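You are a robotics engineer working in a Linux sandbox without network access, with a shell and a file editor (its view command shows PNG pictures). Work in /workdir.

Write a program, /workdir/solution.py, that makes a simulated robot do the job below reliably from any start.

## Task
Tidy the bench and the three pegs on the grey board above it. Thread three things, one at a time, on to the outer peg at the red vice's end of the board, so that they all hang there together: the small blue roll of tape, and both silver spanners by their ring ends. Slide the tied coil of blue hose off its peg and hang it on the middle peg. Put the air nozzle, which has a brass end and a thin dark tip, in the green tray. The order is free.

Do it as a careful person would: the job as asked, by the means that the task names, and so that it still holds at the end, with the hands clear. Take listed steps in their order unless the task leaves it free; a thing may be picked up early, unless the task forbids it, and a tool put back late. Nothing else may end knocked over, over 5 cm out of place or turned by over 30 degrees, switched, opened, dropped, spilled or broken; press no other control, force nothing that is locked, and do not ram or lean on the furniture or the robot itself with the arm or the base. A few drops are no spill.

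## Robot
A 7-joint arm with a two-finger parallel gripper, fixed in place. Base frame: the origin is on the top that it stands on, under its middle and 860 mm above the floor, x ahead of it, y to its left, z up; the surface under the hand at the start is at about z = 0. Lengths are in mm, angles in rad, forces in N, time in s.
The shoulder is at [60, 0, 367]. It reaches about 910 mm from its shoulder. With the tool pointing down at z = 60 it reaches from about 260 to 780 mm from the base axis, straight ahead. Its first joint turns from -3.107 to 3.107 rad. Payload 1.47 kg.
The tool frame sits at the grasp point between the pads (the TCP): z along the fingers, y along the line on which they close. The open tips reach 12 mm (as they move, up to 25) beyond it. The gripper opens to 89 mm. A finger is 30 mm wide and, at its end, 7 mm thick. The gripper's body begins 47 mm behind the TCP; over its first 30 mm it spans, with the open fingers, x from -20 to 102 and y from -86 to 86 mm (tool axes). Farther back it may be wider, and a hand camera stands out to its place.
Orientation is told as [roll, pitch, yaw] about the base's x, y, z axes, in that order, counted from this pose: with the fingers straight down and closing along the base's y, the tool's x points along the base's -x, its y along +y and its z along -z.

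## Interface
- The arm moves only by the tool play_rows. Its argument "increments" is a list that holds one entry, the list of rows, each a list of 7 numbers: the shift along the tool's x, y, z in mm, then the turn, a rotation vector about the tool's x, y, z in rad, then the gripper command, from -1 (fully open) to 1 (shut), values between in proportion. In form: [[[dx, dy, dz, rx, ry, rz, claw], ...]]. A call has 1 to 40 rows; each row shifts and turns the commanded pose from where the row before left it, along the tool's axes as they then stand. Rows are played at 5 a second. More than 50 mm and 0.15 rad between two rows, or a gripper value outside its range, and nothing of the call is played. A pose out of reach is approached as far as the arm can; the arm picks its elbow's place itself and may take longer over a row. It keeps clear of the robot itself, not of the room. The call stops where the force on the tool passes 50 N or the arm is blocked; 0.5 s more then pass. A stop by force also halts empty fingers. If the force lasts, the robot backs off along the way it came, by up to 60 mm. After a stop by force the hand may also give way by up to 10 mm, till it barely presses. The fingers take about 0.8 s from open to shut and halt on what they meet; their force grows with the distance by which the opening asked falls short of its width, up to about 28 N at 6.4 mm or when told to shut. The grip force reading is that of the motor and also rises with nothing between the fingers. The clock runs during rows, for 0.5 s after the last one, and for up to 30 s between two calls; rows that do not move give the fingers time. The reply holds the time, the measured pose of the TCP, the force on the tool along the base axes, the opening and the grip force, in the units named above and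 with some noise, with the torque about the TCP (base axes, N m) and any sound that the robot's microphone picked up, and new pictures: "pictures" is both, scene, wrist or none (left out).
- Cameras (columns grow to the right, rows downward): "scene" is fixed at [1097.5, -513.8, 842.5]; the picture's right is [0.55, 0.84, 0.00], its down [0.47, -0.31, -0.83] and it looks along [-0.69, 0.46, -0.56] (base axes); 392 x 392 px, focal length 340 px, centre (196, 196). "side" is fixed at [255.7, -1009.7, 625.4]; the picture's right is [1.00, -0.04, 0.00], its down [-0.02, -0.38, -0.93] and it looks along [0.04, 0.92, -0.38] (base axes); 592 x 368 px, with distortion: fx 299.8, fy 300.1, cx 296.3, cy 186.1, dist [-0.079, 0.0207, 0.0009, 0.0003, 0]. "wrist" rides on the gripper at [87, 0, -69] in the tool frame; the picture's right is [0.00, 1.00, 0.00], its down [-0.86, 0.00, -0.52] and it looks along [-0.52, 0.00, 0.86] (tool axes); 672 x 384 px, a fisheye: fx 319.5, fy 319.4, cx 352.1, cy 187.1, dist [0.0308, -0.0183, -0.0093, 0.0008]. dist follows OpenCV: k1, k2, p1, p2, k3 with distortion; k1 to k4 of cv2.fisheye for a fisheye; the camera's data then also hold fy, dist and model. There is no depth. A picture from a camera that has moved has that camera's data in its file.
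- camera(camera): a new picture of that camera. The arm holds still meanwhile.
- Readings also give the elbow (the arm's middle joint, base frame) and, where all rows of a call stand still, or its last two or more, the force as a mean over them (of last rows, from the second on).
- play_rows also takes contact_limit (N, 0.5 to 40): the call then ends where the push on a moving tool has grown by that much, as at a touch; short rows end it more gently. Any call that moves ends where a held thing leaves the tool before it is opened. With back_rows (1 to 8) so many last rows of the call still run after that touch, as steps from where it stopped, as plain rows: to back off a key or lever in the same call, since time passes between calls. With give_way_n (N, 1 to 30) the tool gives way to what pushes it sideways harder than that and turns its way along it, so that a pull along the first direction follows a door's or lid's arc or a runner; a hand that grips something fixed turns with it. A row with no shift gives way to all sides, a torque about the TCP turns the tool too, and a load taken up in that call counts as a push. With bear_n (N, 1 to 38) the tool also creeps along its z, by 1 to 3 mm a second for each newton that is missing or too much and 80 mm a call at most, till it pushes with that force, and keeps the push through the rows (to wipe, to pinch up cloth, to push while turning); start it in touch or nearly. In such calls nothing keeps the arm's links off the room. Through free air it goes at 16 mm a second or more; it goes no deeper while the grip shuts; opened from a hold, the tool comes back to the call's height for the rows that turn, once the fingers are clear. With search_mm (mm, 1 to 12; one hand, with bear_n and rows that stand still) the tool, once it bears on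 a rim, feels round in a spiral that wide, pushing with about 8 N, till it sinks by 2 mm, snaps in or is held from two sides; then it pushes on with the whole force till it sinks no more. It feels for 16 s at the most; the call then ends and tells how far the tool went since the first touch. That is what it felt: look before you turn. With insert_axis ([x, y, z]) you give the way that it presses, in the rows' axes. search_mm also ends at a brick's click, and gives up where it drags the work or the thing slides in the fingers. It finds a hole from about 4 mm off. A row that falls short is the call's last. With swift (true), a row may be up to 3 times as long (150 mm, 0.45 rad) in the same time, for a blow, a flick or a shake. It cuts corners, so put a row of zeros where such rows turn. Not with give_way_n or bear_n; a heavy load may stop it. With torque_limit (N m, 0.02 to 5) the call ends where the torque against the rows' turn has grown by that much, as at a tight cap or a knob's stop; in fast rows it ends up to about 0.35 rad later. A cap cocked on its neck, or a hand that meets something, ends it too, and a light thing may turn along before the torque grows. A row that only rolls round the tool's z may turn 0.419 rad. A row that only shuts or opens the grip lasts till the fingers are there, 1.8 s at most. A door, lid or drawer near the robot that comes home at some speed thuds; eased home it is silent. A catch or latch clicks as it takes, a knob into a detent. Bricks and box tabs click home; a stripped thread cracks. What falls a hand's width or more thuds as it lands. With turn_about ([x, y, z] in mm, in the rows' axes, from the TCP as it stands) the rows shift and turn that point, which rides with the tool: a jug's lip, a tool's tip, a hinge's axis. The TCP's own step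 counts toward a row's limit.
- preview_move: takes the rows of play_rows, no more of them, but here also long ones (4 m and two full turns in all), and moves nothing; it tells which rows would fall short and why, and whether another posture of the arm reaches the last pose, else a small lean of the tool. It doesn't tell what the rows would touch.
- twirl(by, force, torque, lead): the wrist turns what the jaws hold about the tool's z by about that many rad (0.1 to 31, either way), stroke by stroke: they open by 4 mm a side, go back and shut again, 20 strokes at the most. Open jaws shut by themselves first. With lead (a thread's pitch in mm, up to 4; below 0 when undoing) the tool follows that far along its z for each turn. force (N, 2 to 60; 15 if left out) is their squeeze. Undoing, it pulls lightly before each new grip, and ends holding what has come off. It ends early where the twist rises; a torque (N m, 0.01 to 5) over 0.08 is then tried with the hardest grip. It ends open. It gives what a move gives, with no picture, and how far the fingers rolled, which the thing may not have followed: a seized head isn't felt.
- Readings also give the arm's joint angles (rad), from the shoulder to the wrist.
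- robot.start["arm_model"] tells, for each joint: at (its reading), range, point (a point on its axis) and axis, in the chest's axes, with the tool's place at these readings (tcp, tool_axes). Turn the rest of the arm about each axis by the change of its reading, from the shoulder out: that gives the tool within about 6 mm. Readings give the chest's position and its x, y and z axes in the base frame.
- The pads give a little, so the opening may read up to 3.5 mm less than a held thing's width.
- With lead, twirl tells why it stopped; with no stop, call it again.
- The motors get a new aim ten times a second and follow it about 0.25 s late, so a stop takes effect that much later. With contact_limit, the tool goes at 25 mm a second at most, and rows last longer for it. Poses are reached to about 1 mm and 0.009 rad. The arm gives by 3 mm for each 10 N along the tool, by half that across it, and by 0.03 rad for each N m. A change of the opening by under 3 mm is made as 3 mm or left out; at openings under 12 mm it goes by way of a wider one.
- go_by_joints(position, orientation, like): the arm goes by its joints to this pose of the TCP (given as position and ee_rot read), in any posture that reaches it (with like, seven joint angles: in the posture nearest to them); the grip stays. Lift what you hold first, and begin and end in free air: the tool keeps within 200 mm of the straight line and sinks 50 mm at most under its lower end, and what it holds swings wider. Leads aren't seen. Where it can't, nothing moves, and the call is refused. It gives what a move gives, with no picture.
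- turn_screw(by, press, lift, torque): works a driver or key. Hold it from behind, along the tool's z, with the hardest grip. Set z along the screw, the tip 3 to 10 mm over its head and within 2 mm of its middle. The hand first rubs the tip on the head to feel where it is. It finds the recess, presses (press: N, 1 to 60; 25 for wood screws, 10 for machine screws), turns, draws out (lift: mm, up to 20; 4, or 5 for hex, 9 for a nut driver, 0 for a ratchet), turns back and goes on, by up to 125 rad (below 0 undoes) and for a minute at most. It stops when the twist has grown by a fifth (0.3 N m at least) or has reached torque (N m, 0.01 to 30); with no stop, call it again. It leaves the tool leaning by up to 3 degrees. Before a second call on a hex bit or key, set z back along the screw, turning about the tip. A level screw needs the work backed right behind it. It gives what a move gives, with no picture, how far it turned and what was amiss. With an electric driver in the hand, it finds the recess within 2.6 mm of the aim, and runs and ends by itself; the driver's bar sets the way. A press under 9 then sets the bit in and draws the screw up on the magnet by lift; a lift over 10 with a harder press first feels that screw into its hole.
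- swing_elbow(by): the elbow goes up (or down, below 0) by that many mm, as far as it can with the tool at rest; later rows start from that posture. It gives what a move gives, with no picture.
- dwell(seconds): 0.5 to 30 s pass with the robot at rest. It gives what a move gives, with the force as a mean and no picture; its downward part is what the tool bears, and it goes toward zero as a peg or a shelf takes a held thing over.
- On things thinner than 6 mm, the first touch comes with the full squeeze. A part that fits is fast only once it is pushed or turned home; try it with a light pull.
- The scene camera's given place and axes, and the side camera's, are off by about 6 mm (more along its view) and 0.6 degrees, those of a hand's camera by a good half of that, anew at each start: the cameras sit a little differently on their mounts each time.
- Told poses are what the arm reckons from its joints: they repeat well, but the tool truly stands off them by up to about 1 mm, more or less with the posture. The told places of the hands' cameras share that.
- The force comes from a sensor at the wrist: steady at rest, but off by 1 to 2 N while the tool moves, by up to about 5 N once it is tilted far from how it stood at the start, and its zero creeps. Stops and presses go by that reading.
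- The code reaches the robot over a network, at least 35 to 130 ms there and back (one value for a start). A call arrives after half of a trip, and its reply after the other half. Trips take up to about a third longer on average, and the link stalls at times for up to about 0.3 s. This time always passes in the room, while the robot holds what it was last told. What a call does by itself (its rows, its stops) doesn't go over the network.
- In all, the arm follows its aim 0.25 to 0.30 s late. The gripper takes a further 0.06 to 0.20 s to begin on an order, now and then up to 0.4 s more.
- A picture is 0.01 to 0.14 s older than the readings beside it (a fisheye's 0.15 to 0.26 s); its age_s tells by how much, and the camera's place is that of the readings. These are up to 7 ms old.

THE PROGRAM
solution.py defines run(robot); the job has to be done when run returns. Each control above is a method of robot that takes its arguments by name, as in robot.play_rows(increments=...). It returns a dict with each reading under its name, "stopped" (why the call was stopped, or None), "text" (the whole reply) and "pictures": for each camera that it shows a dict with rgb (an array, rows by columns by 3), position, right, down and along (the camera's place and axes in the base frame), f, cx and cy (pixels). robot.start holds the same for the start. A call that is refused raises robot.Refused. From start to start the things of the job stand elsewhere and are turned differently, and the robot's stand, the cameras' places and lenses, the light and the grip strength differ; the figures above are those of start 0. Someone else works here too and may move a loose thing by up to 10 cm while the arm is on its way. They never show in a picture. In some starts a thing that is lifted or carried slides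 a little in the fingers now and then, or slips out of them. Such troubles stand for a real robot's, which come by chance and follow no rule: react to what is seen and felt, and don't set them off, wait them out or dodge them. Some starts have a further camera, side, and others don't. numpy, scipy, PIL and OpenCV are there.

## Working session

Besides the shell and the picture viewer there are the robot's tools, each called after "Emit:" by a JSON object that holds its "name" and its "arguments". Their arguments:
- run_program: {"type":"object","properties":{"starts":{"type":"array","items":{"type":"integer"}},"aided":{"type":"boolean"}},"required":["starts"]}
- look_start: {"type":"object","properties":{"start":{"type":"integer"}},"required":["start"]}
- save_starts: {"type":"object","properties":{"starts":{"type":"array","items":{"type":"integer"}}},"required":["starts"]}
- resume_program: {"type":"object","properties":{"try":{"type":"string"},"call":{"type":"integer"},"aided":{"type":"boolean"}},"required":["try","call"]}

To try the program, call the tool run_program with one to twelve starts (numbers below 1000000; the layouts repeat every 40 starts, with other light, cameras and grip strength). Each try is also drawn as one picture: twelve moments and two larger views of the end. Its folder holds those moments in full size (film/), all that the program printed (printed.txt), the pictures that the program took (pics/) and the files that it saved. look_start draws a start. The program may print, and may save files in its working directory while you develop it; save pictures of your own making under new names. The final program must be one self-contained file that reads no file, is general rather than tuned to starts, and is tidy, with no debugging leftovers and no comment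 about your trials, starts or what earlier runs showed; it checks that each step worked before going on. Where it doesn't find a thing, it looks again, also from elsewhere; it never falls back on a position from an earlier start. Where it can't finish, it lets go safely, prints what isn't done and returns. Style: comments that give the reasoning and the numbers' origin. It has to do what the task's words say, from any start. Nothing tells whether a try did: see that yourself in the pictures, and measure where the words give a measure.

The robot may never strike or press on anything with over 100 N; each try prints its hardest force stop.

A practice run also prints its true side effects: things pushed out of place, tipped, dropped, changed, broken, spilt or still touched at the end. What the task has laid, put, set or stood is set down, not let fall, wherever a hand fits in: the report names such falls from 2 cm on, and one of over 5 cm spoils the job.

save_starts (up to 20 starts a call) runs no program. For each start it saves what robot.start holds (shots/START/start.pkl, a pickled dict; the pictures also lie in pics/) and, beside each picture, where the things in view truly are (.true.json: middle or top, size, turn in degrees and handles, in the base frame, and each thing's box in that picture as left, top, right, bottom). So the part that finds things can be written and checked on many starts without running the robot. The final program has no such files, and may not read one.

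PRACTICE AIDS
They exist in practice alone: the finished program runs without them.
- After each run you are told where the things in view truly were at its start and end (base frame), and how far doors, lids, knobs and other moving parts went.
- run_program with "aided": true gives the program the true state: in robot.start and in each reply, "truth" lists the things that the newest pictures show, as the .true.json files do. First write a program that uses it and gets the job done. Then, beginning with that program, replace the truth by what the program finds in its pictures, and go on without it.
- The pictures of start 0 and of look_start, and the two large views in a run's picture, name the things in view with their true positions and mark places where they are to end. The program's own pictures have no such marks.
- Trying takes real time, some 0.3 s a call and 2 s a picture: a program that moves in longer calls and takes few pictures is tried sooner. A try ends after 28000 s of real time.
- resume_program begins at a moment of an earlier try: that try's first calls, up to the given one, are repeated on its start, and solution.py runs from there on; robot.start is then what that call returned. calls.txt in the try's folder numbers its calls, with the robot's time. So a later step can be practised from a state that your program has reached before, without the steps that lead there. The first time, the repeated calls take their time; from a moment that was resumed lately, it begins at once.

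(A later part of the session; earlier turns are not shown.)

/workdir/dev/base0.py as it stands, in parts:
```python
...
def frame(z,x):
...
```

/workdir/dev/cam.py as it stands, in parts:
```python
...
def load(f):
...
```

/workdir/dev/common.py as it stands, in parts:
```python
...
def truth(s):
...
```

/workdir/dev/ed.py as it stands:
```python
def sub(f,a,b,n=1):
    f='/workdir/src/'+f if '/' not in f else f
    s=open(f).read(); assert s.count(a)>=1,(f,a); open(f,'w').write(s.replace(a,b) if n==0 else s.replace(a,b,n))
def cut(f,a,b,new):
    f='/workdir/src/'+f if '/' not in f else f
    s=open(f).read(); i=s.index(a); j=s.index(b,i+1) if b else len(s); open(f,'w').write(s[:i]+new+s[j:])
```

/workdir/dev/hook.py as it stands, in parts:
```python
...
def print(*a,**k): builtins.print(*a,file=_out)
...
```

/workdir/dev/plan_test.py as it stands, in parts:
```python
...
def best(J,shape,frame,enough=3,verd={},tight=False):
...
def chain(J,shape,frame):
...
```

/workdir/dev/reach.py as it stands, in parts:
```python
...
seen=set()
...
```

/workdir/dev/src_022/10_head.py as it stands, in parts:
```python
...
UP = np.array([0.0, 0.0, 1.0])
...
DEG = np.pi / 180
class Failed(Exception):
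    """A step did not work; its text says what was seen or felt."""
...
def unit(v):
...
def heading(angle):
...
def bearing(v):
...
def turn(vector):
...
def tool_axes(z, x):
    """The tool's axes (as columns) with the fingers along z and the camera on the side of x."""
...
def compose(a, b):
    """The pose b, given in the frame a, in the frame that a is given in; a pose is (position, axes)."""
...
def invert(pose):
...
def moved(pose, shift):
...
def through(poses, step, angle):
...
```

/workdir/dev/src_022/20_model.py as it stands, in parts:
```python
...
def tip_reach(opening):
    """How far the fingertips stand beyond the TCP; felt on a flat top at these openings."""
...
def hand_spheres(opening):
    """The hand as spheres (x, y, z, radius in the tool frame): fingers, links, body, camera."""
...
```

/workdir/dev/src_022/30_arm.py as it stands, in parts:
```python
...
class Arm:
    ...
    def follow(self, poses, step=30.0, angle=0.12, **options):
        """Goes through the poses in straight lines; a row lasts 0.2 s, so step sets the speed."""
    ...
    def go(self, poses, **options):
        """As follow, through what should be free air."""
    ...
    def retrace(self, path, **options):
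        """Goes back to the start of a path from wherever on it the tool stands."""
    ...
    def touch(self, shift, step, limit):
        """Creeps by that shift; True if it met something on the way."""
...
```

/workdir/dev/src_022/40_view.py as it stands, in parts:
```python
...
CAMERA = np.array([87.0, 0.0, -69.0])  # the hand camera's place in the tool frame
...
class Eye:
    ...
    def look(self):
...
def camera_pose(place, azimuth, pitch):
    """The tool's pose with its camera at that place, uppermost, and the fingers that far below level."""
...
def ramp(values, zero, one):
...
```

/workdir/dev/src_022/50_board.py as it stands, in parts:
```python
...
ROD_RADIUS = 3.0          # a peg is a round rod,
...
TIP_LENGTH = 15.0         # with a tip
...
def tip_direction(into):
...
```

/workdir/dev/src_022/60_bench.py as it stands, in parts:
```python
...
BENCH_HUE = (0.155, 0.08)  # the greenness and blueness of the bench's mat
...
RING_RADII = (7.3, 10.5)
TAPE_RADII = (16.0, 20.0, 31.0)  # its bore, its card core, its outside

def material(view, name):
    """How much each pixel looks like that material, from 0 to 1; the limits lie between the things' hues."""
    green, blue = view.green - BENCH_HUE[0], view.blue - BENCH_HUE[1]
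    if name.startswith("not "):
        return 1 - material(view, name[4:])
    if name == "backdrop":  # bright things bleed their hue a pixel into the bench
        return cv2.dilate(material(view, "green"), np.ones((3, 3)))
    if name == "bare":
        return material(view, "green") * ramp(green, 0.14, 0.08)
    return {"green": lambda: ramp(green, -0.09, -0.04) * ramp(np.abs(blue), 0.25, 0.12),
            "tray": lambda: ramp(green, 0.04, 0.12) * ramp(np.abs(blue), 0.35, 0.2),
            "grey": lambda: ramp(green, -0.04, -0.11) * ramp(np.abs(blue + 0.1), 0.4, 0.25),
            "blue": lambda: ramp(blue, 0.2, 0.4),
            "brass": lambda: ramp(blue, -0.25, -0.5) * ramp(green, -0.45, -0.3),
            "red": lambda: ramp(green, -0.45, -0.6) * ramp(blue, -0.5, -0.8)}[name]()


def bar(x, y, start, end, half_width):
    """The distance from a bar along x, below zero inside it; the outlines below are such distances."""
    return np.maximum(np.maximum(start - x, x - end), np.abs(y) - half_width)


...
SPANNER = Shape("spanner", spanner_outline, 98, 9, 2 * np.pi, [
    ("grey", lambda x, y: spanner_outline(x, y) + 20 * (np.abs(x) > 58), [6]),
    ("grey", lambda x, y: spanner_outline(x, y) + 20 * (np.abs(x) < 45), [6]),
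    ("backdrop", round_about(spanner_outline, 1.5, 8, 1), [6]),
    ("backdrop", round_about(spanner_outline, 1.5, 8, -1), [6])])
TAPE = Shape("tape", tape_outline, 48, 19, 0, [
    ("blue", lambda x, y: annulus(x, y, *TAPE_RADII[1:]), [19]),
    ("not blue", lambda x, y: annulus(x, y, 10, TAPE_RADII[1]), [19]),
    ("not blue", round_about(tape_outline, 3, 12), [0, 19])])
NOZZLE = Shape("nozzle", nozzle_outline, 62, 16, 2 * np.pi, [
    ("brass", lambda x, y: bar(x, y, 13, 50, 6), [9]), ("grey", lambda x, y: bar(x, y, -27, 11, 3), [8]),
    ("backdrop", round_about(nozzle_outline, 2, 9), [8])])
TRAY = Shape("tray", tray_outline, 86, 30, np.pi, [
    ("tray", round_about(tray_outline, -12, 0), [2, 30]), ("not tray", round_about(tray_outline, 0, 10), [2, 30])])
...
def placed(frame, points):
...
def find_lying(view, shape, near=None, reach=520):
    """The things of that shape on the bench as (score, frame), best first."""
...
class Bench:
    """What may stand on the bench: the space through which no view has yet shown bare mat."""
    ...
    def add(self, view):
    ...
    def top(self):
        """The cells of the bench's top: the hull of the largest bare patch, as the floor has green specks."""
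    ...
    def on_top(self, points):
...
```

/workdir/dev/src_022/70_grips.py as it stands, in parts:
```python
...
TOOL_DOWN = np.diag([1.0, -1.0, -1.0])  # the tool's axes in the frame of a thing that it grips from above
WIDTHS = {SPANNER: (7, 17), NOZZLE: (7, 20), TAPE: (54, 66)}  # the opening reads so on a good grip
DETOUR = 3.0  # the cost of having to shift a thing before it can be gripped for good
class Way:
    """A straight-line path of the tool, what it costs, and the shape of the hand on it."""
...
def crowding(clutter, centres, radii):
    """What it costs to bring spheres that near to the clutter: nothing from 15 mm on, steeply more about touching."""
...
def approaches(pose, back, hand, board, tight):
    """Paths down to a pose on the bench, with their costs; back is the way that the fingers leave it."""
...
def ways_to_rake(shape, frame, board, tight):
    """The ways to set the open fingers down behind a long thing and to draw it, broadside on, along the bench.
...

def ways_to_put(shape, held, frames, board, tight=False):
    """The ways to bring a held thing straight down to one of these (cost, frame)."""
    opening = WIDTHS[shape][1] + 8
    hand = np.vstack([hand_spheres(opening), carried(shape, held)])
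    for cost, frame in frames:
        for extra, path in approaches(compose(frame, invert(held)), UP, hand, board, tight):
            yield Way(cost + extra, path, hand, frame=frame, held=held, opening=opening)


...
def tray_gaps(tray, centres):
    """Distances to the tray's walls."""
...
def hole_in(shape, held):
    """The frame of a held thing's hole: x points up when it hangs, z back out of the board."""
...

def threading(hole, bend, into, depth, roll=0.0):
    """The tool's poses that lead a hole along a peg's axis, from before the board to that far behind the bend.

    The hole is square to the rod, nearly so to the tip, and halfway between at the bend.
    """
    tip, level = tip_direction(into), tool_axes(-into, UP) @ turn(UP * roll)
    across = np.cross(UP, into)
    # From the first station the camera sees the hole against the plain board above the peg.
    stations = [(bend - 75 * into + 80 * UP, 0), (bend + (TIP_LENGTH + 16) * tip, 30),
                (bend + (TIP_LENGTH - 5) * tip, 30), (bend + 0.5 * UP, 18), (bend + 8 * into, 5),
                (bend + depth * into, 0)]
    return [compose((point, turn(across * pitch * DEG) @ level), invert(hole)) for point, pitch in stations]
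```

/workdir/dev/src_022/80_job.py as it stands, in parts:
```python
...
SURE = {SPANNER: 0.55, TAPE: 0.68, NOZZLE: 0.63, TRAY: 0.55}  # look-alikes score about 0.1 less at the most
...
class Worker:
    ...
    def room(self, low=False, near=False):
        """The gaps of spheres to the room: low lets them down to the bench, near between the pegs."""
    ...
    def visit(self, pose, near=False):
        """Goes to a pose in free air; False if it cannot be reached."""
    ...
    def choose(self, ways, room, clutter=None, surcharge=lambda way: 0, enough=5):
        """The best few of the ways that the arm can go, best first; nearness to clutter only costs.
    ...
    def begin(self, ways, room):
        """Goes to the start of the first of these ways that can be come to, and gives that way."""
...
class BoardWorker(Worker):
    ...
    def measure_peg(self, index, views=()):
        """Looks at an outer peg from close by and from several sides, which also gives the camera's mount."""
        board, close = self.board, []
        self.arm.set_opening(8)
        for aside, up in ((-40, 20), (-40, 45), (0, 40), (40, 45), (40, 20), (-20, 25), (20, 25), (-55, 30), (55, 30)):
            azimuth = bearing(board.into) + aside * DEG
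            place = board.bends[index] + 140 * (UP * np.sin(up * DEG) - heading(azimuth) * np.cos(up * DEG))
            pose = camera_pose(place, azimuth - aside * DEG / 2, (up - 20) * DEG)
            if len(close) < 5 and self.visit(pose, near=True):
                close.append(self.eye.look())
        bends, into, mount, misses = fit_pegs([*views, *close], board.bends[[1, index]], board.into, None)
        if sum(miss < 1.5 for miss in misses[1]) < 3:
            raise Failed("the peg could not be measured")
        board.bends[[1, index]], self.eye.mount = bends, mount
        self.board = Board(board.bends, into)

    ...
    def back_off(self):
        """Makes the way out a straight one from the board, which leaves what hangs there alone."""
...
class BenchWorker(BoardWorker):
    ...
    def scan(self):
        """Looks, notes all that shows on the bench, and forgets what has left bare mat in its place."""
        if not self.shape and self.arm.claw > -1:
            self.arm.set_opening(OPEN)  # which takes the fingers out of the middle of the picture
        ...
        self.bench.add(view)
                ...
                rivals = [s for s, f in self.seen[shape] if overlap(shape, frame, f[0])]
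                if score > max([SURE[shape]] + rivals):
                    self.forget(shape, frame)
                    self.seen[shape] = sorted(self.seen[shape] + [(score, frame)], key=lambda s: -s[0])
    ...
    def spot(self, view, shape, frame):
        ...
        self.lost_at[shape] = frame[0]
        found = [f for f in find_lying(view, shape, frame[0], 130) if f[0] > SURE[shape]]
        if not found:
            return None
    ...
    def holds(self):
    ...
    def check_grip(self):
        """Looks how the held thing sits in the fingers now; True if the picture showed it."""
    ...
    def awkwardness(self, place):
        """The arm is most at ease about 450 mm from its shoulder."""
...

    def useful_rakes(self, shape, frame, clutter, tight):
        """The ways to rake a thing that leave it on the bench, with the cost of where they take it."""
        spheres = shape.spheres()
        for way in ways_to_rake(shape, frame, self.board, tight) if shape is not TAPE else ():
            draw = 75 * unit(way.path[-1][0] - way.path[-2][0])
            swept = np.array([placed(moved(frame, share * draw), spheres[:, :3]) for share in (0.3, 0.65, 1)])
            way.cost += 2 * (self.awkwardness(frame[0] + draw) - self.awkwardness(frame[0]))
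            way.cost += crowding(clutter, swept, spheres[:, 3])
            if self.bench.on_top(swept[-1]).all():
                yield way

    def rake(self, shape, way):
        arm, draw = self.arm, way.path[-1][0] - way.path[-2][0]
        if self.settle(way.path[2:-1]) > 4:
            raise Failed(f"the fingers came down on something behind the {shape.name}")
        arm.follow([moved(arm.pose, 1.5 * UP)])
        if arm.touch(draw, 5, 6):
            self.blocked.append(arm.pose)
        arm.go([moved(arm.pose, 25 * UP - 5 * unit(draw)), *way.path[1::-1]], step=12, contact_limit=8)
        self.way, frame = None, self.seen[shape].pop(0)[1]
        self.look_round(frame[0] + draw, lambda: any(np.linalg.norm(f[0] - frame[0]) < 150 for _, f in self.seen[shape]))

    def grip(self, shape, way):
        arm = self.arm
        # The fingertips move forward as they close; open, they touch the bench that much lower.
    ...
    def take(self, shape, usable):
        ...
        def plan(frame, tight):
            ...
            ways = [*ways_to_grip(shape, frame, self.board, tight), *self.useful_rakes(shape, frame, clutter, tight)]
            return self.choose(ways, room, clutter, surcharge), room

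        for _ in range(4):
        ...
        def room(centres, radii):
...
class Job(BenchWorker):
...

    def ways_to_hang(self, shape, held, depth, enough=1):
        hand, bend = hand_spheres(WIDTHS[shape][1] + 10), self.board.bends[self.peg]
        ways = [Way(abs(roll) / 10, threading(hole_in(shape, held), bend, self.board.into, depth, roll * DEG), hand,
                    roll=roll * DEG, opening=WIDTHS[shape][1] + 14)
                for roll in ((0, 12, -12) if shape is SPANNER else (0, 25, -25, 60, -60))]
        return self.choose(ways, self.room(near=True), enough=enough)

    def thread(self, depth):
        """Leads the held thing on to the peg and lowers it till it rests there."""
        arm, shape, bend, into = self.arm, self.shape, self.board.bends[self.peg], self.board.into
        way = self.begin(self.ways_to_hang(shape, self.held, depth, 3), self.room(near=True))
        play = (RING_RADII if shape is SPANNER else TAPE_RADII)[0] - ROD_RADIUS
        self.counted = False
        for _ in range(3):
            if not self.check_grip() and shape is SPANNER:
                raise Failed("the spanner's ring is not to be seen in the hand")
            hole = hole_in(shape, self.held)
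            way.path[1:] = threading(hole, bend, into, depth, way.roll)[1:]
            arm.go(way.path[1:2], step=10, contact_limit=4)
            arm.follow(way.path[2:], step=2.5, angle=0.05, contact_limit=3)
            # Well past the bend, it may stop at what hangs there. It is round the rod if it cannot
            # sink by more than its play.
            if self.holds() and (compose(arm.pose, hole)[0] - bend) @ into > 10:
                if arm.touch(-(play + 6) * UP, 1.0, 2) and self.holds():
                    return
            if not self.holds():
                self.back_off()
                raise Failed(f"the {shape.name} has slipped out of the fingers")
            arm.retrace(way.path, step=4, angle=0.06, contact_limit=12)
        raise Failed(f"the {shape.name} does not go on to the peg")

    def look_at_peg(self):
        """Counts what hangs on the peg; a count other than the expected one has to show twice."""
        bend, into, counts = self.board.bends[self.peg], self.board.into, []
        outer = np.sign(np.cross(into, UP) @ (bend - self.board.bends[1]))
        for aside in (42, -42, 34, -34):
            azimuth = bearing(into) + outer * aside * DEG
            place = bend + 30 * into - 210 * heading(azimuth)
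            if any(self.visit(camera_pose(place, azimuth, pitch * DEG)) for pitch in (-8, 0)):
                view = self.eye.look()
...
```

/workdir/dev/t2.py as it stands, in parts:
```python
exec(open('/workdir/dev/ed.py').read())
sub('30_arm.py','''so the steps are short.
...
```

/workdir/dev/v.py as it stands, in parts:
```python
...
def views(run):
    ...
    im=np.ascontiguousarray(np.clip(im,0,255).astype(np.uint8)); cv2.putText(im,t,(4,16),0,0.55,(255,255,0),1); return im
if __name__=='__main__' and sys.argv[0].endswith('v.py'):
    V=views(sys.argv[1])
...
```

View /workdir/dev/a.png

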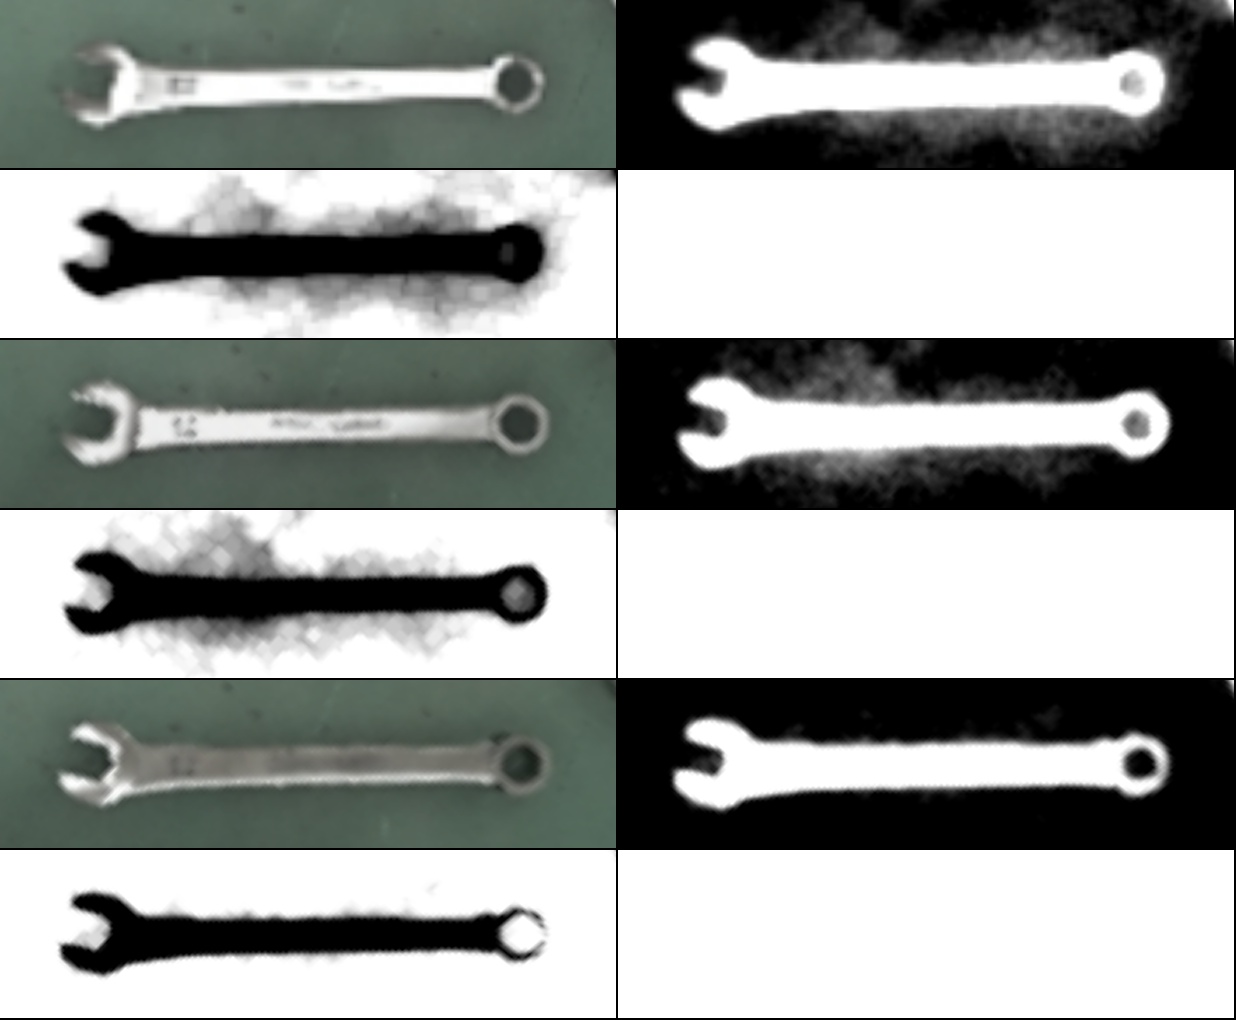

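```bash
cd /workdir && ls runs/022_start55 runs/022_start55/film; cat runs/022_start55/printed.txt | head; cat > dev/t.py <<'E'
exec(open('/workdir/dev/v.py').read())
ims=[]
for run in ('022_start55','015_start63','022_start46'):
    V=views(run); B=Bench()
    for i in range(len(V)):
        if 'survey' in V.D[i]['tag'] and i<75: B.add(V[i])
    bends,into=V.D[-1]['board']; top=B.top(); P=B.ground[top]
    d=(P-bends[2])@into; a=(P-bends[2])@np.cross(into,UP)
    print(run,bends[2],into,'edge behind bend',d[abs(a)<30].max()+24,'front',d.min()-24,'side',a.min()-24,a.max()+24)
E
python3 dev/t.py
```

```text
runs/022_start55:
calls.txt
film
film.png
log.txt
pics
printed.txt
solution.py
views.pkl

runs/022_start55/film:
00_0s.png
01_44s.png
02_85s.png
03_144s.png
04_237s.png
05_343s.png
06_537s.png
07_707s.png
08_875s.png
09_1079s.png
10_1264s.png
11_1479s.png
ake(spanner ) Failed('stopped in row 9: the held thing left the tool; the commanded pose is now the measured one')
 338.6   ! thread(52.50) Failed('stopped in row 6: the held thing left the tool; the commanded pose is now the measured one')
 425.1   ! take(spanner ) Failed('stopped in row 8: the held thing left the tool; the commanded pose is now the measured one')
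 502.0   ! take(spanner ) Failed('stopped in row 14: the held thing left the tool; the commanded pose is now the measured one')
 938.2   ! take(spanner ) Missing('no spanner is to be seen on the bench')
 938.2  ! hang(spanner 2) Missing('no spanner is to be seen on the bench')
1479.4   ! take(spanner ) Missing('no spanner is to be seen on the bench')
1479.4  ! hang(spanner 2) Missing('no spanner is to be seen on the bench')
Not done: both spanners on the peg (no spanner is to be seen on the bench)
1479.4  END views 121 cpu 334
022_start55 [517.3  550.09 459.95] [-0.  1.  0.] edge behind bend 89.91145374429811 front -717.9733222399982 side -1293.3901418755026 290.69176861724986
015_start63 [568.7  550.31 459.89] [ 0.  1. -0.] edge behind bend 89.79437184736264 front -724.0867838235182 side -1287.782016107865 297.9942629321397
022_start46 [470.51 549.25 459.01] [ 0.01  1.   -0.  ] edge behind bend 90.87884638045286 front -716.829054647806 side -630.8358034494047 300.9860249896683
```

View /workdir/runs/022_start55/film/05_343s.png

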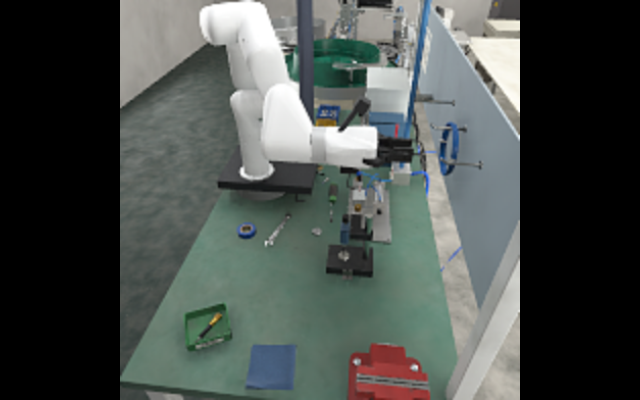

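```bash
cd /workdir && cut -c1-170 runs/022_start55/log.txt | sed -n '/ 30[0-9]\.[0-9] /,/ 37[0-9]\.[0-9] /p' | head -20; grep -n 'thread' -A4 runs/015_start63/log.txt | cut -c1-170| sed -n 1,22p; sed -n 1,5p runs/022_start55/calls.txt | cut -c1-200
```

```text
 306.1    spot spanner [424.1 166.1   0. ]/59 -> [424.4 165.4   0. ]/58 0.90
 312.9     stop: stopped in row 8: the force on the tool changed by as much as was aske F [ 0.   0.2 -0.2] at [434.9 182.6  25. ]
 312.9    settle([[434.9 182.4  26.2]/58] 1.50) = 0.27 
 321.1    fit_ring() = [0.76 [-19.   -1.6  26.2]/0] 
 321.1    grip spanner True w 13.3 moved [ 1.  -1.6  0. ] [0. 0. 0.]
 324.8   > thread(52.50)
 335.5    begin() = Way(0.0 cr0.0 end=[518.9 580.9 404.5] z=[ -0. 100.   0.] x0 n=6) 
 336.3    fit_ring() = [0.75 [-18.7  -1.4  25.9]/0] 
 336.3    grip spanner True w 13.3 moved [ 0.3  0.2 -0.3] [0. 1. 0.]
 338.6    stop: stopped in row 6: the held thing left the tool; the commanded pose is  F [-0.3  0.   0.1] at [519.  475.  447.6]
 338.6   ! thread(52.50) Failed('stopped in row 6: the held thing left the tool; the commanded pose is now the measured one')
 338.6  ! hang(spanner 1) Failed('stopped in row 6: the held thing left the tool; the commanded pose is now the measured one')
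 338.6  > recover()
 369.0   round [519.2 474.6 447.4] {'spanner': ['0.83 [255.7 119.8   0. ]/165'], 'tape': ['0.86 [287.5  15.3   0. ]/0'], 'nozzle': ['0.94 [669.6  16.7   0. ]/158'], 'tray
 369.0  > hang(spanner 1)
 384.0   spanners_hanging() = 0 
 384.0   tape_hanging() = 0 
 384.0   > take(spanner )
 396.5    begin() = Way(0.8 cr0.0 end=[237.1 124.8  29.3] z=[-25.   7. -97.] x165 n=3) 
 397.3    spot spanner [255.7 119.8   0. ]/165 -> [259.9 118.1   0. ]/166 0.82
38: 264.3   > thread(52.50)
39- 278.0    begin() = Way(0.0 cr0.0 end=[570.8 581.1 405.9] z=[  0. 100.   0.] x0 n=6) 
40- 278.8    fit_ring() = [0.73 [-20.9  -1.2  25.9]/0] 
41- 278.8    grip spanner True w 13.3 moved [-0.5  0.8 -0.4] [0. 1. 0.]
42- 288.5    stop: stopped in row 31: the force on the tool changed by as much as was ask F [0.2 0.7 1.2] at [570.  536.5 408.6]
--
55: 366.0   > thread(39.50)
56- 382.5    ! begin() Failed('the held thing left the tool; the commanded pose is now the measured one')
57: 382.5   ! thread(39.50) Failed('the held thing left the tool; the commanded pose is now the measured one')
58- 382.5  ! hang(spanner 2) Failed('the held thing left the tool; the commanded pose is now the measured one')
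59- 382.5  > recover()
60- 409.0   round [570.2 453.9 486.9] {'spanner': [], 'tape': ['0.88 [398.3 -53.1   0. ]/0'], 'nozzle': ['0.90 [785.6 -80.8   0. ]/-86'], 'tray': ['0.84 [778.6 -80.9   0.
61- 409.0  > hang(spanner 2)
--
79: 736.2   > thread(34)
80- 753.8    begin() = Way(0.0 cr0.0 end=[569.7 571.6 459.6] z=[  0. 100.  -0.] x-152 n=6) 
81- 755.4    grip tape True w 61.1 moved [-0.4  0.1  0. ] [0. 0. 0.]
82- 768.9    stop: stopped in row 12: the force on the tool changed by as much as was ask F [0.3 1.  2.2] at [569.  572.3 450.3]
83- 788.9   spanners_hanging() = 1 
1 0.9 s play_rows
2 2.5 s play_rows
3 3.7 s go_by_joints
4 4.8 s go_by_joints
5 5.9 s go_by_joints
```

```bash
cd /workdir && cat > dev/ev.py <<'E'
# offline evaluation of find_lying on recorded views: python3 dev/ev.py tag part
exec(open('/workdir/dev/v.py').read())
tag,part=sys.argv[1],int(sys.argv[2])
runs=sorted(os.path.basename(os.path.dirname(f)) for p in ('014','015','022') for f in glob.glob(f'/workdir/runs/{p}_*/views.pkl'))
out=[]
for run in runs[part::2]:
    V=views(run); s=int(run.split('start')[1]); B=Bench()
    idx=[]
    for i,d in enumerate(V.D):
        if 'take' in d['tag']: break
        if 'survey' in d['tag']: idx.append(i)
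    extra={'022_start46':list(range(56,76)),'022_start55':[i for i,d in enumerate(V.D) if 510<d['time']<720],'022_start49':[33,34,35,36,45,47,62]}.get(run,[])
    for i in idx+extra:
        v=V[i]; B.add(v)
        for shape in (SPANNER,NOZZLE):
            for sc,f in find_lying(v,shape):
                out.append((run,i,i in extra,shape.name,sc,f[0][:2],bearing(f[1][:,0])/DEG,bool(B.on_top(f[0][None])[0])))
pickle.dump(out,open(f'/workdir/dev/ev_{tag}_{part}.pkl','wb'))
E
cat > dev/evr.py <<'E'
exec(open('/workdir/dev/common.py').read())
R=sum((pickle.load(open(f,'rb')) for f in glob.glob(f'/workdir/dev/ev_{sys.argv[1]}_*.pkl')),[])
for name in ('spanner','nozzle'):
    T=[];F=[];best={}
    for run,i,ex,n,sc,p,a,top in R:
        if n!=name: continue
        tr=[np.array(t.get('centre',t.get('top'))[:2]) for k,ts in truth(int(run.split('start')[1])).items() if name in k for t in ts]
        if ex: tr+=[np.array(x) for x in {'022_start46':[(693,233)] if name=='spanner' else [(572,22)],'022_start55':[(289,108)] if name=='spanner' else [(670,17)],'022_start49':[] if name=='spanner' else [(535,-64)]}[run]]
        k=min(range(len(tr)),key=lambda k:np.linalg.norm(tr[k]-p))
        if np.linalg.norm(tr[k]-p)<25:
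            T.append(sc); best[run,k]=max(best.get((run,k),0),sc)
            if ex and name=='spanner' and (run!='022_start55') and i<63: print('   ',run,i,'%.2f'%sc,p,'%.0f'%a,top)
        else: F.append((round(sc,2),run,i,p.round().tolist(),top))
    print(name,'true',len(T),np.percentile(T,[5,10,25,50,75]),'best of each',np.sort(list(best.values()))[:8])
    print(' false on top',sorted([f for f in F if f[-1]],reverse=True)[:8]); print(' false off',sorted([f for f in F if not f[-1]],reverse=True)[:5])
E
(OMP_NUM_THREADS=1 python3 dev/ev.py a 0 & OMP_NUM_THREADS=1 python3 dev/ev.py a 1; wait); python3 dev/evr.py a
```

```text
Traceback (most recent call last):
  File "/workdir/dev/ev.py", line 2, in <module>
    exec(open('/workdir/dev/v.py').read())
    ~~~~^^^^^^^^^^^^^^^^^^^^^^^^^^^^^^^^^^
  File "<string>", line 18, in <module>
  File "<string>", line 10, in views
IndexError: list index out of range
Traceback (most recent call last):
  File "/workdir/dev/ev.py", line 2, in <module>
    exec(open('/workdir/dev/v.py').read())
    ~~~~^^^^^^^^^^^^^^^^^^^^^^^^^^^^^^^^^^
  File "<string>", line 18, in <module>
  File "<string>", line 10, in views
IndexError: list index out of range
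Traceback (most recent call last):
  File "/workdir/dev/evr.py", line 14, in <module>
    print(name,'true',len(T),np.percentile(T,[5,10,25,50,75]),'best of each',np.sort(list(best.values()))[:8])
                             ~~~~~~~~~~~~~^^^^^^^^^^^^^^^^^^^
IndexError: index -1 is out of bounds for axis 0 with size 0
```

```bash
cd /workdir && sed -i "s#endswith('v.py')#endswith('/v.py')#" dev/v.py && time (OMP_NUM_THREADS=1 python3 dev/ev.py a 0 & OMP_NUM_THREADS=1 python3 dev/ev.py a 1; wait); python3 dev/evr.py a
```

```text
    022_start49 33 0.46 [225.43 130.23] 85 True
    022_start49 34 0.61 [225.66 130.56] 85 True
    022_start49 35 0.46 [224.03 129.68] 85 True
    022_start49 36 0.59 [225.47 130.38] 85 True
    022_start49 45 0.47 [224.08 129.21] 85 True
    022_start49 47 0.52 [224.23 129.1 ] 85 True
    022_start49 62 0.50 [225.7  129.69] 85 True
spanner true 263 [0.51 0.56 0.72 0.82 0.87] best of each [0.71 0.76 0.77 0.78 0.79 0.79 0.81 0.82]
 false on top [(0.47, '022_start46', 68, [321.0, 430.0], True), (0.46, '014_start79', 18, [172.0, 207.0], True), (0.45, '014_start68', 18, [186.0, 218.0], True), (0.43, '014_start56', 18, [142.0, 124.0], True), (0.42, '022_start67', 17, [188.0, -156.0], True), (0.42, '014_start56', 15, [567.0, 185.0], True), (0.41, '022_start67', 19, [315.0, 46.0], True), (0.41, '015_start40', 14, [345.0, -172.0], True)]
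 false off [(0.43, '022_start67', 16, [-53.0, -101.0], False), (0.43, '014_start68', 15, [186.0, 218.0], False), (0.39, '014_start51', 13, [43.0, -99.0], False), (0.38, '015_start44', 14, [145.0, 252.0], False), (0.37, '022_start48', 19, [-180.0, -90.0], False)]
nozzle true 118 [0.39 0.41 0.76 0.91 0.95] best of each [0.77 0.8  0.81 0.82 0.85 0.86 0.89 0.9 ]
 false on top [(0.7, '015_start50', 14, [452.0, 374.0], True), (0.66, '022_start50', 14, [451.0, 375.0], True), (0.6, '022_start50', 16, [453.0, 376.0], True), (0.6, '015_start50', 16, [454.0, 376.0], True), (0.53, '022_start50', 15, [451.0, 372.0], True), (0.52, '015_start50', 15, [453.0, 372.0], True), (0.5, '015_start40', 16, [588.0, 53.0], True), (0.5, '015_start40', 15, [580.0, 54.0], True)]
 false off [(0.5, '022_start67', 22, [962.0, 201.0], False), (0.43, '022_start74', 15, [176.0, 238.0], False), (0.43, '022_start67', 13, [153.0, -48.0], False), (0.42, '022_start46', 72, [-119.0, 133.0], False), (0.42, '015_start40', 16, [178.0, 221.0], False)]
real	6m7.765s
user	10m20.866s
sys	0m4.148s
```

```bash
cd /workdir && cat > dev/e.py <<'E'
exec(open('/workdir/dev/ed.py').read())
cut('60_bench.py','def material(view, name):','def bar(','''def material(view, name):
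    """How much each pixel looks like that material, from 0 to 1; the limits lie between the things' hues."""
    green, blue = view.green - BENCH_HUE[0], view.blue - BENCH_HUE[1]
    if name.startswith("not "):
        return 1 - material(view, name[4:])
    if name == "backdrop":  # the mat, which a sheen may pale, or the blue rag
        backdrop = np.maximum(ramp(green, -0.105, -0.06) * ramp(np.abs(blue), 0.25, 0.12), material(view, "blue"))
        return cv2.dilate(backdrop, np.ones((3, 3)))  # bright things bleed their hue a pixel into it
    return {"bare": lambda: ramp(green, -0.09, -0.04) * ramp(green, 0.14, 0.08) * ramp(np.abs(blue), 0.25, 0.12),
            "tray": lambda: ramp(green, 0.04, 0.12) * ramp(np.abs(blue), 0.35, 0.2),
            "grey": lambda: ramp(green, -0.04, -0.11) * ramp(np.abs(blue + 0.1), 0.4, 0.25),
            "blue": lambda: ramp(blue, 0.2, 0.4),
            "brass": lambda: ramp(blue, -0.25, -0.5) * ramp(green, -0.45, -0.3),
            "red": lambda: ramp(green, -0.45, -0.6) * ramp(blue, -0.5, -0.8)}[name]()


''')
E
python3 dev/e.py; (OMP_NUM_THREADS=1 python3 dev/ev.py b 0 & OMP_NUM_THREADS=1 python3 dev/ev.py b 1; wait); python3 dev/evr.py b
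```

```text
    022_start46 56 0.87 [695.84 229.59] -41 True
    022_start46 57 0.80 [695.89 231.46] -40 True
    022_start46 58 0.83 [696.83 228.66] -40 True
    022_start46 59 0.90 [695.68 229.56] -40 True
    022_start46 60 0.79 [696.06 231.43] -40 True
    022_start46 61 0.80 [696.79 228.29] -40 True
    022_start49 33 0.80 [225.41 129.91] 85 True
    022_start49 34 0.90 [225.56 130.75] 85 True
    022_start49 35 0.80 [224.11 129.74] 85 True
    022_start49 36 0.88 [225.37 130.62] 85 True
    022_start49 45 0.78 [224.19 129.34] 85 True
    022_start49 47 0.83 [224.34 129.21] 85 True
    022_start49 62 0.82 [225.91 129.54] 85 True
spanner true 272 [0.55 0.62 0.79 0.88 0.91] best of each [0.79 0.79 0.82 0.84 0.88 0.88 0.88 0.88]
 false on top [(0.5, '022_start46', 68, [321.0, 430.0], True), (0.49, '014_start68', 18, [186.0, 219.0], True), (0.46, '015_start40', 16, [377.0, 137.0], True), (0.45, '022_start67', 19, [315.0, 46.0], True), (0.45, '022_start67', 17, [186.0, -156.0], True), (0.44, '022_start49', 18, [167.0, 365.0], True), (0.44, '014_start79', 18, [165.0, 366.0], True), (0.43, '022_start55', 54, [279.0, 424.0], True)]
 false off [(0.57, '022_start46', 57, [720.0, -218.0], False), (0.56, '022_start49', 36, [575.0, -225.0], False), (0.55, '022_start55', 52, [635.0, -222.0], False), (0.55, '022_start55', 46, [626.0, -220.0], False), (0.55, '022_start46', 60, [720.0, -217.0], False)]
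nozzle true 116 [0.4  0.43 0.77 0.91 0.95] best of each [0.77 0.8  0.81 0.82 0.85 0.89 0.9  0.92]
 false on top [(0.72, '015_start50', 14, [452.0, 374.0], True), (0.7, '022_start50', 14, [451.0, 375.0], True), (0.63, '022_start50', 16, [453.0, 376.0], True), (0.63, '015_start50', 16, [454.0, 376.0], True), (0.58, '022_start50', 15, [451.0, 373.0], True), (0.53, '015_start50', 15, [452.0, 372.0], True), (0.51, '015_start40', 16, [588.0, 53.0], True), (0.5, '015_start40', 15, [580.0, 54.0], True)]
 false off [(0.57, '022_start67', 22, [962.0, 200.0], False), (0.52, '022_start67', 22, [978.0, 160.0], False), (0.52, '014_start57', 13, [581.0, 134.0], False), (0.51, '022_start46', 68, [-208.0, 525.0], False), (0.5, '014_start57', 13, [643.0, 230.0], False)]
```

```bash
cd /workdir && cat > dev/e.py <<'E'
exec(open('/workdir/dev/ed.py').read())
# widths, lengthwise push, threading
sub('70_grips.py','WIDTHS = {SPANNER: (7, 17), NOZZLE: (7, 20), TAPE: (54, 66)}','WIDTHS = {SPANNER: (8, 16), NOZZLE: (8, 16), TAPE: (54, 66)}')
sub('70_grips.py','''def ways_to_put(''','''def ways_to_shove(shape, frame, board):
    """The ways to push a long thing along itself with the back of a finger, till an end juts past its neighbour."""
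    hand = hand_spheres(8)
    for end, aside, side in itertools.product((1, -1), (0, 10, -10), (1, -1)):
        behind = placed(frame, [end * (shape.radius + 10), aside, tip_reach(8)])
        pose = (behind, tool_axes(-UP, side * frame[1][:, 1]))
        for extra, path in approaches(pose, UP, hand, board, False):
            yield Way(DETOUR + 3.5 + extra + abs(aside) / 20, path + [moved(pose, -end * 80 * frame[1][:, 0])], hand,
                      held=None, fit=False, opening=8)


def ways_to_put(''')
cut('70_grips.py','def threading(',None,'''def threading(hole, bend, into, depth, rolls):
    """The tool's poses that lead a hole along a peg's axis, from before the board to that far behind the bend.

    The hole is square to the rod, nearly so to the tip, and halfway between at the bend. Once past the
    bend, at the fifth pose, it turns about the rod from the first of the two rolls to the second.
    """
    tip, across = tip_direction(into), np.cross(UP, into)
    # From the first station the camera sees the hole against the plain board: above the peg, or beside it if rolled.
    stations = [(bend - 80 * into + (20 if abs(rolls[0]) > 75 * DEG else 80) * UP, 0),
                (bend + (TIP_LENGTH + 16) * tip, 30), (bend + (TIP_LENGTH - 5) * tip, 30), (bend + 0.5 * UP, 18)]
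    stations = [(*station, rolls[0]) for station in stations]
    stations += [(bend + 12 * into, 3, roll) for roll in np.linspace(*rolls, 7)] + [(bend + depth * into, 0, rolls[1])]
    return [compose((point, turn(across * pitch * DEG) @ tool_axes(-into, UP) @ turn(UP * roll)), invert(hole))
            for point, pitch, roll in stations]

''')
cut('80_job.py','    def ways_to_hang(','    def look_at_peg(','''    def ways_to_hang(self, shape, held, depth, enough=1):
        hand, bend, into = hand_spheres(WIDTHS[shape][1] + 10), self.board.bends[self.peg], self.board.into
        if shape is SPANNER:
            # It comes to the peg level, pointing away from the coil. The bench ends under the board, and
            # an upright spanner, should it fall there, would topple over that edge.
            level = 90 * np.sign(np.cross(UP, into) @ (self.board.bends[1] - bend))
            choices = [(0, level, 0), (1, level, level / 7), (4, 0, 0), (5, 12, 12), (5, -12, -12)]
        else:
            choices = [(abs(roll) / 10, roll, roll) for roll in (0, 25, -25, 60, -60)]
        ways = [Way(cost, threading(hole_in(shape, held), bend, into, depth, np.radians(rolls)), hand,
                    rolls=np.radians(rolls), opening=WIDTHS[shape][1] + 14) for cost, *rolls in choices]
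        return self.choose(ways, self.room(near=True), enough=enough)

    def thread(self, depth):
        """Leads the held thing on to the peg and lowers it till it rests there."""
        arm, shape, bend, into = self.arm, self.shape, self.board.bends[self.peg], self.board.into
        way = self.begin(self.ways_to_hang(shape, self.held, depth, 3), self.room(near=True))
        play = (RING_RADII if shape is SPANNER else TAPE_RADII)[0] - ROD_RADIUS
        self.counted = False
        for _ in range(3):
            if not self.check_grip() and shape is SPANNER:
                raise Failed("the spanner's ring is not to be seen in the hand")
            hole = hole_in(shape, self.held)
            way.path[1:] = threading(hole, bend, into, depth, way.rolls)[1:]
            arm.go(way.path[1:2], step=10, contact_limit=4)
            # The force's reading drifts by a few N as the hand rolls, so the limit is higher there.
            if not (arm.follow(way.path[2:5], step=2.5, angle=0.05, contact_limit=3)
                    or arm.follow(way.path[5:-1], step=4, angle=0.07, contact_limit=7)):
                arm.follow(way.path[-1:], step=2.5, contact_limit=3)  # it may stop at what hangs there
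                # It is round the rod if it cannot sink by more than its play.
                if self.holds() and arm.touch(-(play + 6) * UP, 1.0, 2) and self.holds():
                    return
            if not self.holds():
                self.back_off()
                raise Failed(f"the {shape.name} has slipped out of the fingers")
            arm.retrace(way.path, step=4, angle=0.06, contact_limit=12)
        raise Failed(f"the {shape.name} does not go on to the peg")

''')
# rolled views of the peg
cut('80_job.py','        for aside, up in ((-40, 20), (-40, 45)','        bends, into, mount, misses','''        # Rolled about its line of sight, the camera shows by how much it sits off its told place.
        for aside, up, roll in ((-40, 20, 0), (-35, 45, 0), (-25, 30, -90), (0, 40, 0), (25, 30, 90), (35, 45, 0),
                                (40, 20, 0), (0, 30, 60), (0, 30, -60), (-20, 25, 0), (20, 25, 0)):
            azimuth = bearing(board.into) + aside * DEG
            sight = heading(azimuth) * np.cos(up * DEG) - UP * np.sin(up * DEG)
            axes = turn(sight * roll * DEG) @ camera_pose(0, azimuth - aside * DEG / 2 * (not roll), (up - 20) * DEG)[1]
            if len(close) < 7 and self.visit((board.bends[index] - 140 * sight - axes @ CAMERA, axes), near=True):
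                close.append(self.eye.look())
''')
# finder's acceptance
sub('80_job.py','''                if score > max([SURE[shape]] + rivals):
''','''                beside = not self.bench.on_top(frame[0][None])[0]  # the furniture there has look-alikes of its own
                if score > max([SURE[shape] + 0.1 * beside] + rivals):
''')
sub('80_job.py','''        found = [f for f in find_lying(view, shape, frame[0], 130) if f[0] > SURE[shape]]
''','''        found = [(score, now) for score, now in find_lying(view, shape, frame[0], 130)
                 if score > SURE[shape] or np.linalg.norm(now[0] - frame[0]) < 10]  # in its old place, a part will do
''')
cut('80_job.py','    def useful_rakes(','    def rake(','''    def useful_rakes(self, shape, frame, clutter, tight):
        """The ways to rake or shove a long thing that leave it on the bench, with the cost of where they take it."""
        if shape is TAPE:
            return
        spheres = shape.spheres()
        shoves = ways_to_shove(shape, frame, self.board) if tight else ()
        for way in itertools.chain(ways_to_rake(shape, frame, self.board, tight), shoves):
            draw = 75 * unit(way.path[-1][0] - way.path[-2][0])
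            swept = np.array([placed(moved(frame, share * draw), spheres[:, :3]) for share in (0.3, 0.65, 1)])
            way.cost += 2 * (self.awkwardness(frame[0] + draw) - self.awkwardness(frame[0]))
            way.cost += crowding(clutter, swept, spheres[:, 3])
            if self.bench.on_top(swept[-1]).all():
                yield way

    def spares_tray(self, shape, way):
        """Whether no wall of the tray is under or between the fingers: it would be dragged or lifted along."""
        trays = [frame for _, frame in self.seen[TRAY] if np.linalg.norm(frame[0] - way.path[-1][0]) < 300]
        if not trays:
            return True
        hand = np.vstack([hand_spheres(opening) for opening in np.linspace(WIDTHS[shape][0], way.opening, 4)])
        centres = np.array([placed(pose, hand[:, :3]) for pose in through(way.path[1:], 15, 1.0)])
        return all((tray_gaps(tray, centres) - hand[:, 3]).min() > 1 for tray in trays)

''')
sub('80_job.py','''            return self.choose(ways, room, clutter, surcharge), room
''','''            return self.choose([way for way in ways if self.spares_tray(shape, way)], room, clutter, surcharge), room
''')
E
python3 dev/e.py; sh dev/mk.sh; cat dev/reach.py; cat dev/plan_test.py | head -40
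```

```text
1935 solution.py
exec(open('/workdir/dev/plan_test.py').read().split("if __name__")[0])
seen=set()
for s in range(40):
    T={}
    for f in glob.glob(f'/workdir/shots/*/pics/*.true.json'):
        if int(f.split('/')[3])%40==s:
            for t in json.load(open(f))['things']: T[t['name']]=t
    if 'right peg' not in T and 'middle peg' not in T: print(s,'unseen'); continue
    t=T.get('right peg') or T['middle peg']; a=t['yaw']*DEG; into=heading(a+np.pi/2); ac=heading(a)
    p=np.array(t['top'])+(0 if 'right peg' in T else 160*ac)-35*into-3*UP
    r=R(); r.start=start(s); J=Job(r); J.board=Board([p-320*ac,p-160*ac,p],into); J.peg=2; out=[]
    for shape,held,d in ((SPANNER,held_as(SPANNER,20,0,0),52),(SPANNER,held_as(SPANNER,20,0,0),39),(TAPE,held_as(TAPE,0,0,0),21)):
        W=J.ways_to_hang(shape,held,d); out.append('%.1f+%.1f(%d)'%(W[0].cost,W[0].postures[0][0],len(W[0].postures)) if W else 'NONE')
    J.coil=(p-320*ac+35*into-COIL_SAG*UP,into); W=J.choose(J.ways_for_coil(J.coil[0]+160*ac),J.room(near=True),enough=2)
    out.append('coil %.1f+%.1f'%(W[0].cost,W[0].postures[0][0]) if W else 'NONE')
    print(s,round(t['yaw']),round(p@ac),*out,flush=True)
exec(open('/workdir/dev/v.py').read())
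class R:
    class Refused(Exception): pass
def job(run,s,upto=None):
    r=R(); r.start=start(s); J=Job(r); V=views(run)[:upto]
    for v in V:
        if 'survey' in v.tag or 'recover' in v.tag: J.bench.add(v)
    b=[v.d['board'] for v in V if v.d['board']][-1]; J.board=Board(*b); J.peg=2
    return J,V
def best(J,shape,frame,enough=3,verd={},tight=False):
    J.seen[shape]=[(1,frame)]
    room=J.room(low=True); clutter=J.clutter(frame)
    def sur(way):
        if way.fit:
            key=way.held[0].tobytes()+way.held[1].tobytes()
            if key not in verd: verd[key]=bool(J.ways_into_tray(J.seen[TRAY][0][1],way.held)[0]) if shape is NOZZLE else bool(J.ways_to_hang(shape,way.held,34))
            way.fit=verd[key]
            return 0 if way.fit else DETOUR
        return 0
    ways=[*ways_to_grip(shape,frame,J.board,tight),*J.useful_rakes(shape,frame,clutter,tight)]
    W=J.choose(ways,room,clutter,sur,enough=enough)
    for w in W:
        c,r=w.spheres(); n=len(hand_spheres(0)); f=np.flatnonzero(r[:n]<8); w.fg=clutter(c[:,f],r[f]).min()
    return W
def desc(w):
    z=w.path[-1][1][:,2]
    return '%s c%.1f cr%.1f fg%.0f lean%.0f n%d'%('RAKE' if w.held is None else 'fit' if w.fit else 'unfit',w.cost,w.crowded,w.fg,np.degrees(np.arccos(min(1,-z[2]))),len(w.path))
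def chain(J,shape,frame):
    out=[]
    for _ in range(4):
        W=best(J,shape,frame)
        if not W or W[0].crowded>1.5: W=best(J,shape,frame,tight=True)
        if not W: out.append('NONE'); break
        w=W[0]; out.append(desc(w))
        if w.held is not None: break
        d=unit(w.path[-1][0]-w.path[-2][0]); a=bearing(d)+np.pi/2; y=bearing(frame[1][:,0]); y+=(a-y+np.pi/2)%np.pi-np.pi/2
        frame=lying(frame[0]+75*d,y); out[-1]+=' ->%s'%frame[0][:2].round()
    return out
if __name__=='__main__' and sys.argv[0].endswith('plan_test.py'):
    J,V=job('013_start28',28,21)
```

```bash
cd /workdir && time python3 dev/reach.py | cut -c1-90 | paste - - 
```

```text
0 -45 470 1.0+2.0(1) 4.0+-1.1(7) 0.0+-0.9(16) coil 0.0+-0.0	1 0 420 0.0+0.7(3) 0.0+-0.3(4) 0.0+-1.7(14) coil 0.0+-0.3
2 0 470 0.0+1.6(1) 0.0+0.7(2) 0.0+-1.8(14) coil 0.0+-0.9	3 -45 470 0.0+0.3(3) 0.0+0.2(1) 0.0+-1.6(17) coil 0.0+-0.4
4 -45 470 0.0+1.5(1) 0.0+0.6(2) 0.0+-1.8(17) coil 0.0+-0.8	5 0 570 0.0+1.8(1) 4.0+-1.0(8) 0.0+-1.3(7) coil 0.0+-0.6
6 0 470 0.0+1.6(1) 0.0+0.7(2) 0.0+-1.8(14) coil 0.0+-0.9	7 -45 470 1.0+0.3(3) 0.0+0.4(1) 0.0+-1.8(14) coil 0.0+-0.9
8 0 420 0.0+0.6(3) 0.0+-0.3(2) 0.0+-1.7(15) coil 0.0+-0.3	9 0 470 0.0+1.2(4) 0.0+0.1(3) 0.0+-1.7(11) coil 0.0+-0.7
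10 0 520 0.0+1.4(1) 0.0+0.7(1) 0.0+-1.8(13) coil 0.0+-0.9	11 -90 420 0.0+2.3(2) 4.0+-1.1(7) 0.0+-1.1(9) coil 0.0+0.1
12 -45 520 1.0+2.0(1) 4.0+-1.1(7) 0.0+-1.0(11) coil 0.0+-0.3	13 -45 470 1.0+1.9(1) 4.0+-1.1(7) 0.0+-1.0(17) coil 0.0+-0.0
14 0 470 0.0+1.4(1) 0.0+0.7(1) 0.0+-1.8(14) coil 0.0+-0.8	15 0 520 0.0+1.4(1) 0.0+0.7(1) 0.0+-1.8(12) coil 0.0+-0.9
16 0 470 0.0+1.7(2) 0.0+0.1(2) 0.0+-1.5(13) coil 0.0+-0.5	17 -90 570 0.0+2.1(2) 0.0+2.6(1) 0.0+-1.0(4) coil 0.0+-0.4
18 0 470 0.0+2.3(1) 0.0+1.7(1) 0.0+-1.1(4) coil 0.0+-0.1	19 0 520 0.0+1.4(1) 0.0+0.7(1) 0.0+-1.8(12) coil 0.0+-0.9
20 0 470 0.0+1.3(4) 0.0+0.6(2) 0.0+-1.8(14) coil 0.0+-0.8	21 0 570 0.0+1.6(1) 4.0+-1.6(11) 0.0+-1.6(12) coil 0.0+-0.9
22 0 470 0.0+1.6(1) 0.0+0.2(2) 0.0+-1.8(14) coil 0.0+-0.8	23 0 570 0.0+1.4(1) 4.0+-1.7(13) 0.0+-1.7(12) coil 0.0+-0.9
24 -45 470 1.0+1.9(1) 4.0+-1.1(7) 0.0+-1.0(17) coil 0.0+-0.0	25 0 520 0.0+1.4(1) 0.0+0.7(1) 0.0+-1.8(12) coil 0.0+-0.9
26 -45 470 0.0+0.2(5) 0.0+-0.6(2) 0.0+-1.6(17) coil 0.0+0.1	27 -135 -130 0.0+2.0(2) 0.0+0.8(3) 0.0+-0.5(5) coil 0.0+-0.5
28 0 420 0.0+0.6(3) 0.0+-0.4(3) 0.0+-1.8(15) coil 0.0+-0.3	29 0 570 0.0+1.4(1) 4.0+-1.7(12) 0.0+-1.7(12) coil 0.0+-0.9
30 0 470 0.0+1.5(1) 0.0+0.7(1) 0.0+-1.8(13) coil 0.0+-0.9	31 -45 520 1.0+1.9(1) 4.0+-1.1(6) 0.0+-1.0(11) coil 0.0+-0.3
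32 0 470 0.0+1.3(2) 0.0+0.5(2) 0.0+-1.8(13) coil 0.0+-0.8	33 0 470 0.0+1.2(5) 0.0+0.1(2) 0.0+-1.6(12) coil 0.0+-0.7
34 -45 370 0.0+0.4(2) 0.0+-0.6(7) 0.0+-1.5(15) coil 0.0+0.8	35 0 570 0.0+1.5(1) 4.0+-1.7(12) 0.0+-1.7(12) coil 0.0+-0.9
36 -45 470 1.0+1.9(1) 4.0+-1.2(8) 0.0+-1.0(17) coil 0.0+-0.0	37 0 470 0.0+1.7(1) 0.0+0.1(2) 0.0+-1.7(12) coil 0.0+-0.8
38 0 520 0.0+1.4(1) 0.0+0.7(1) 0.0+-1.8(13) coil 0.0+-0.9	39 0 470 0.0+1.3(2) 0.0+0.7(2) 0.0+-1.8(13) coil 0.0+-0.8
real	0m16.554s
user	0m16.540s
sys	0m0.176s
```

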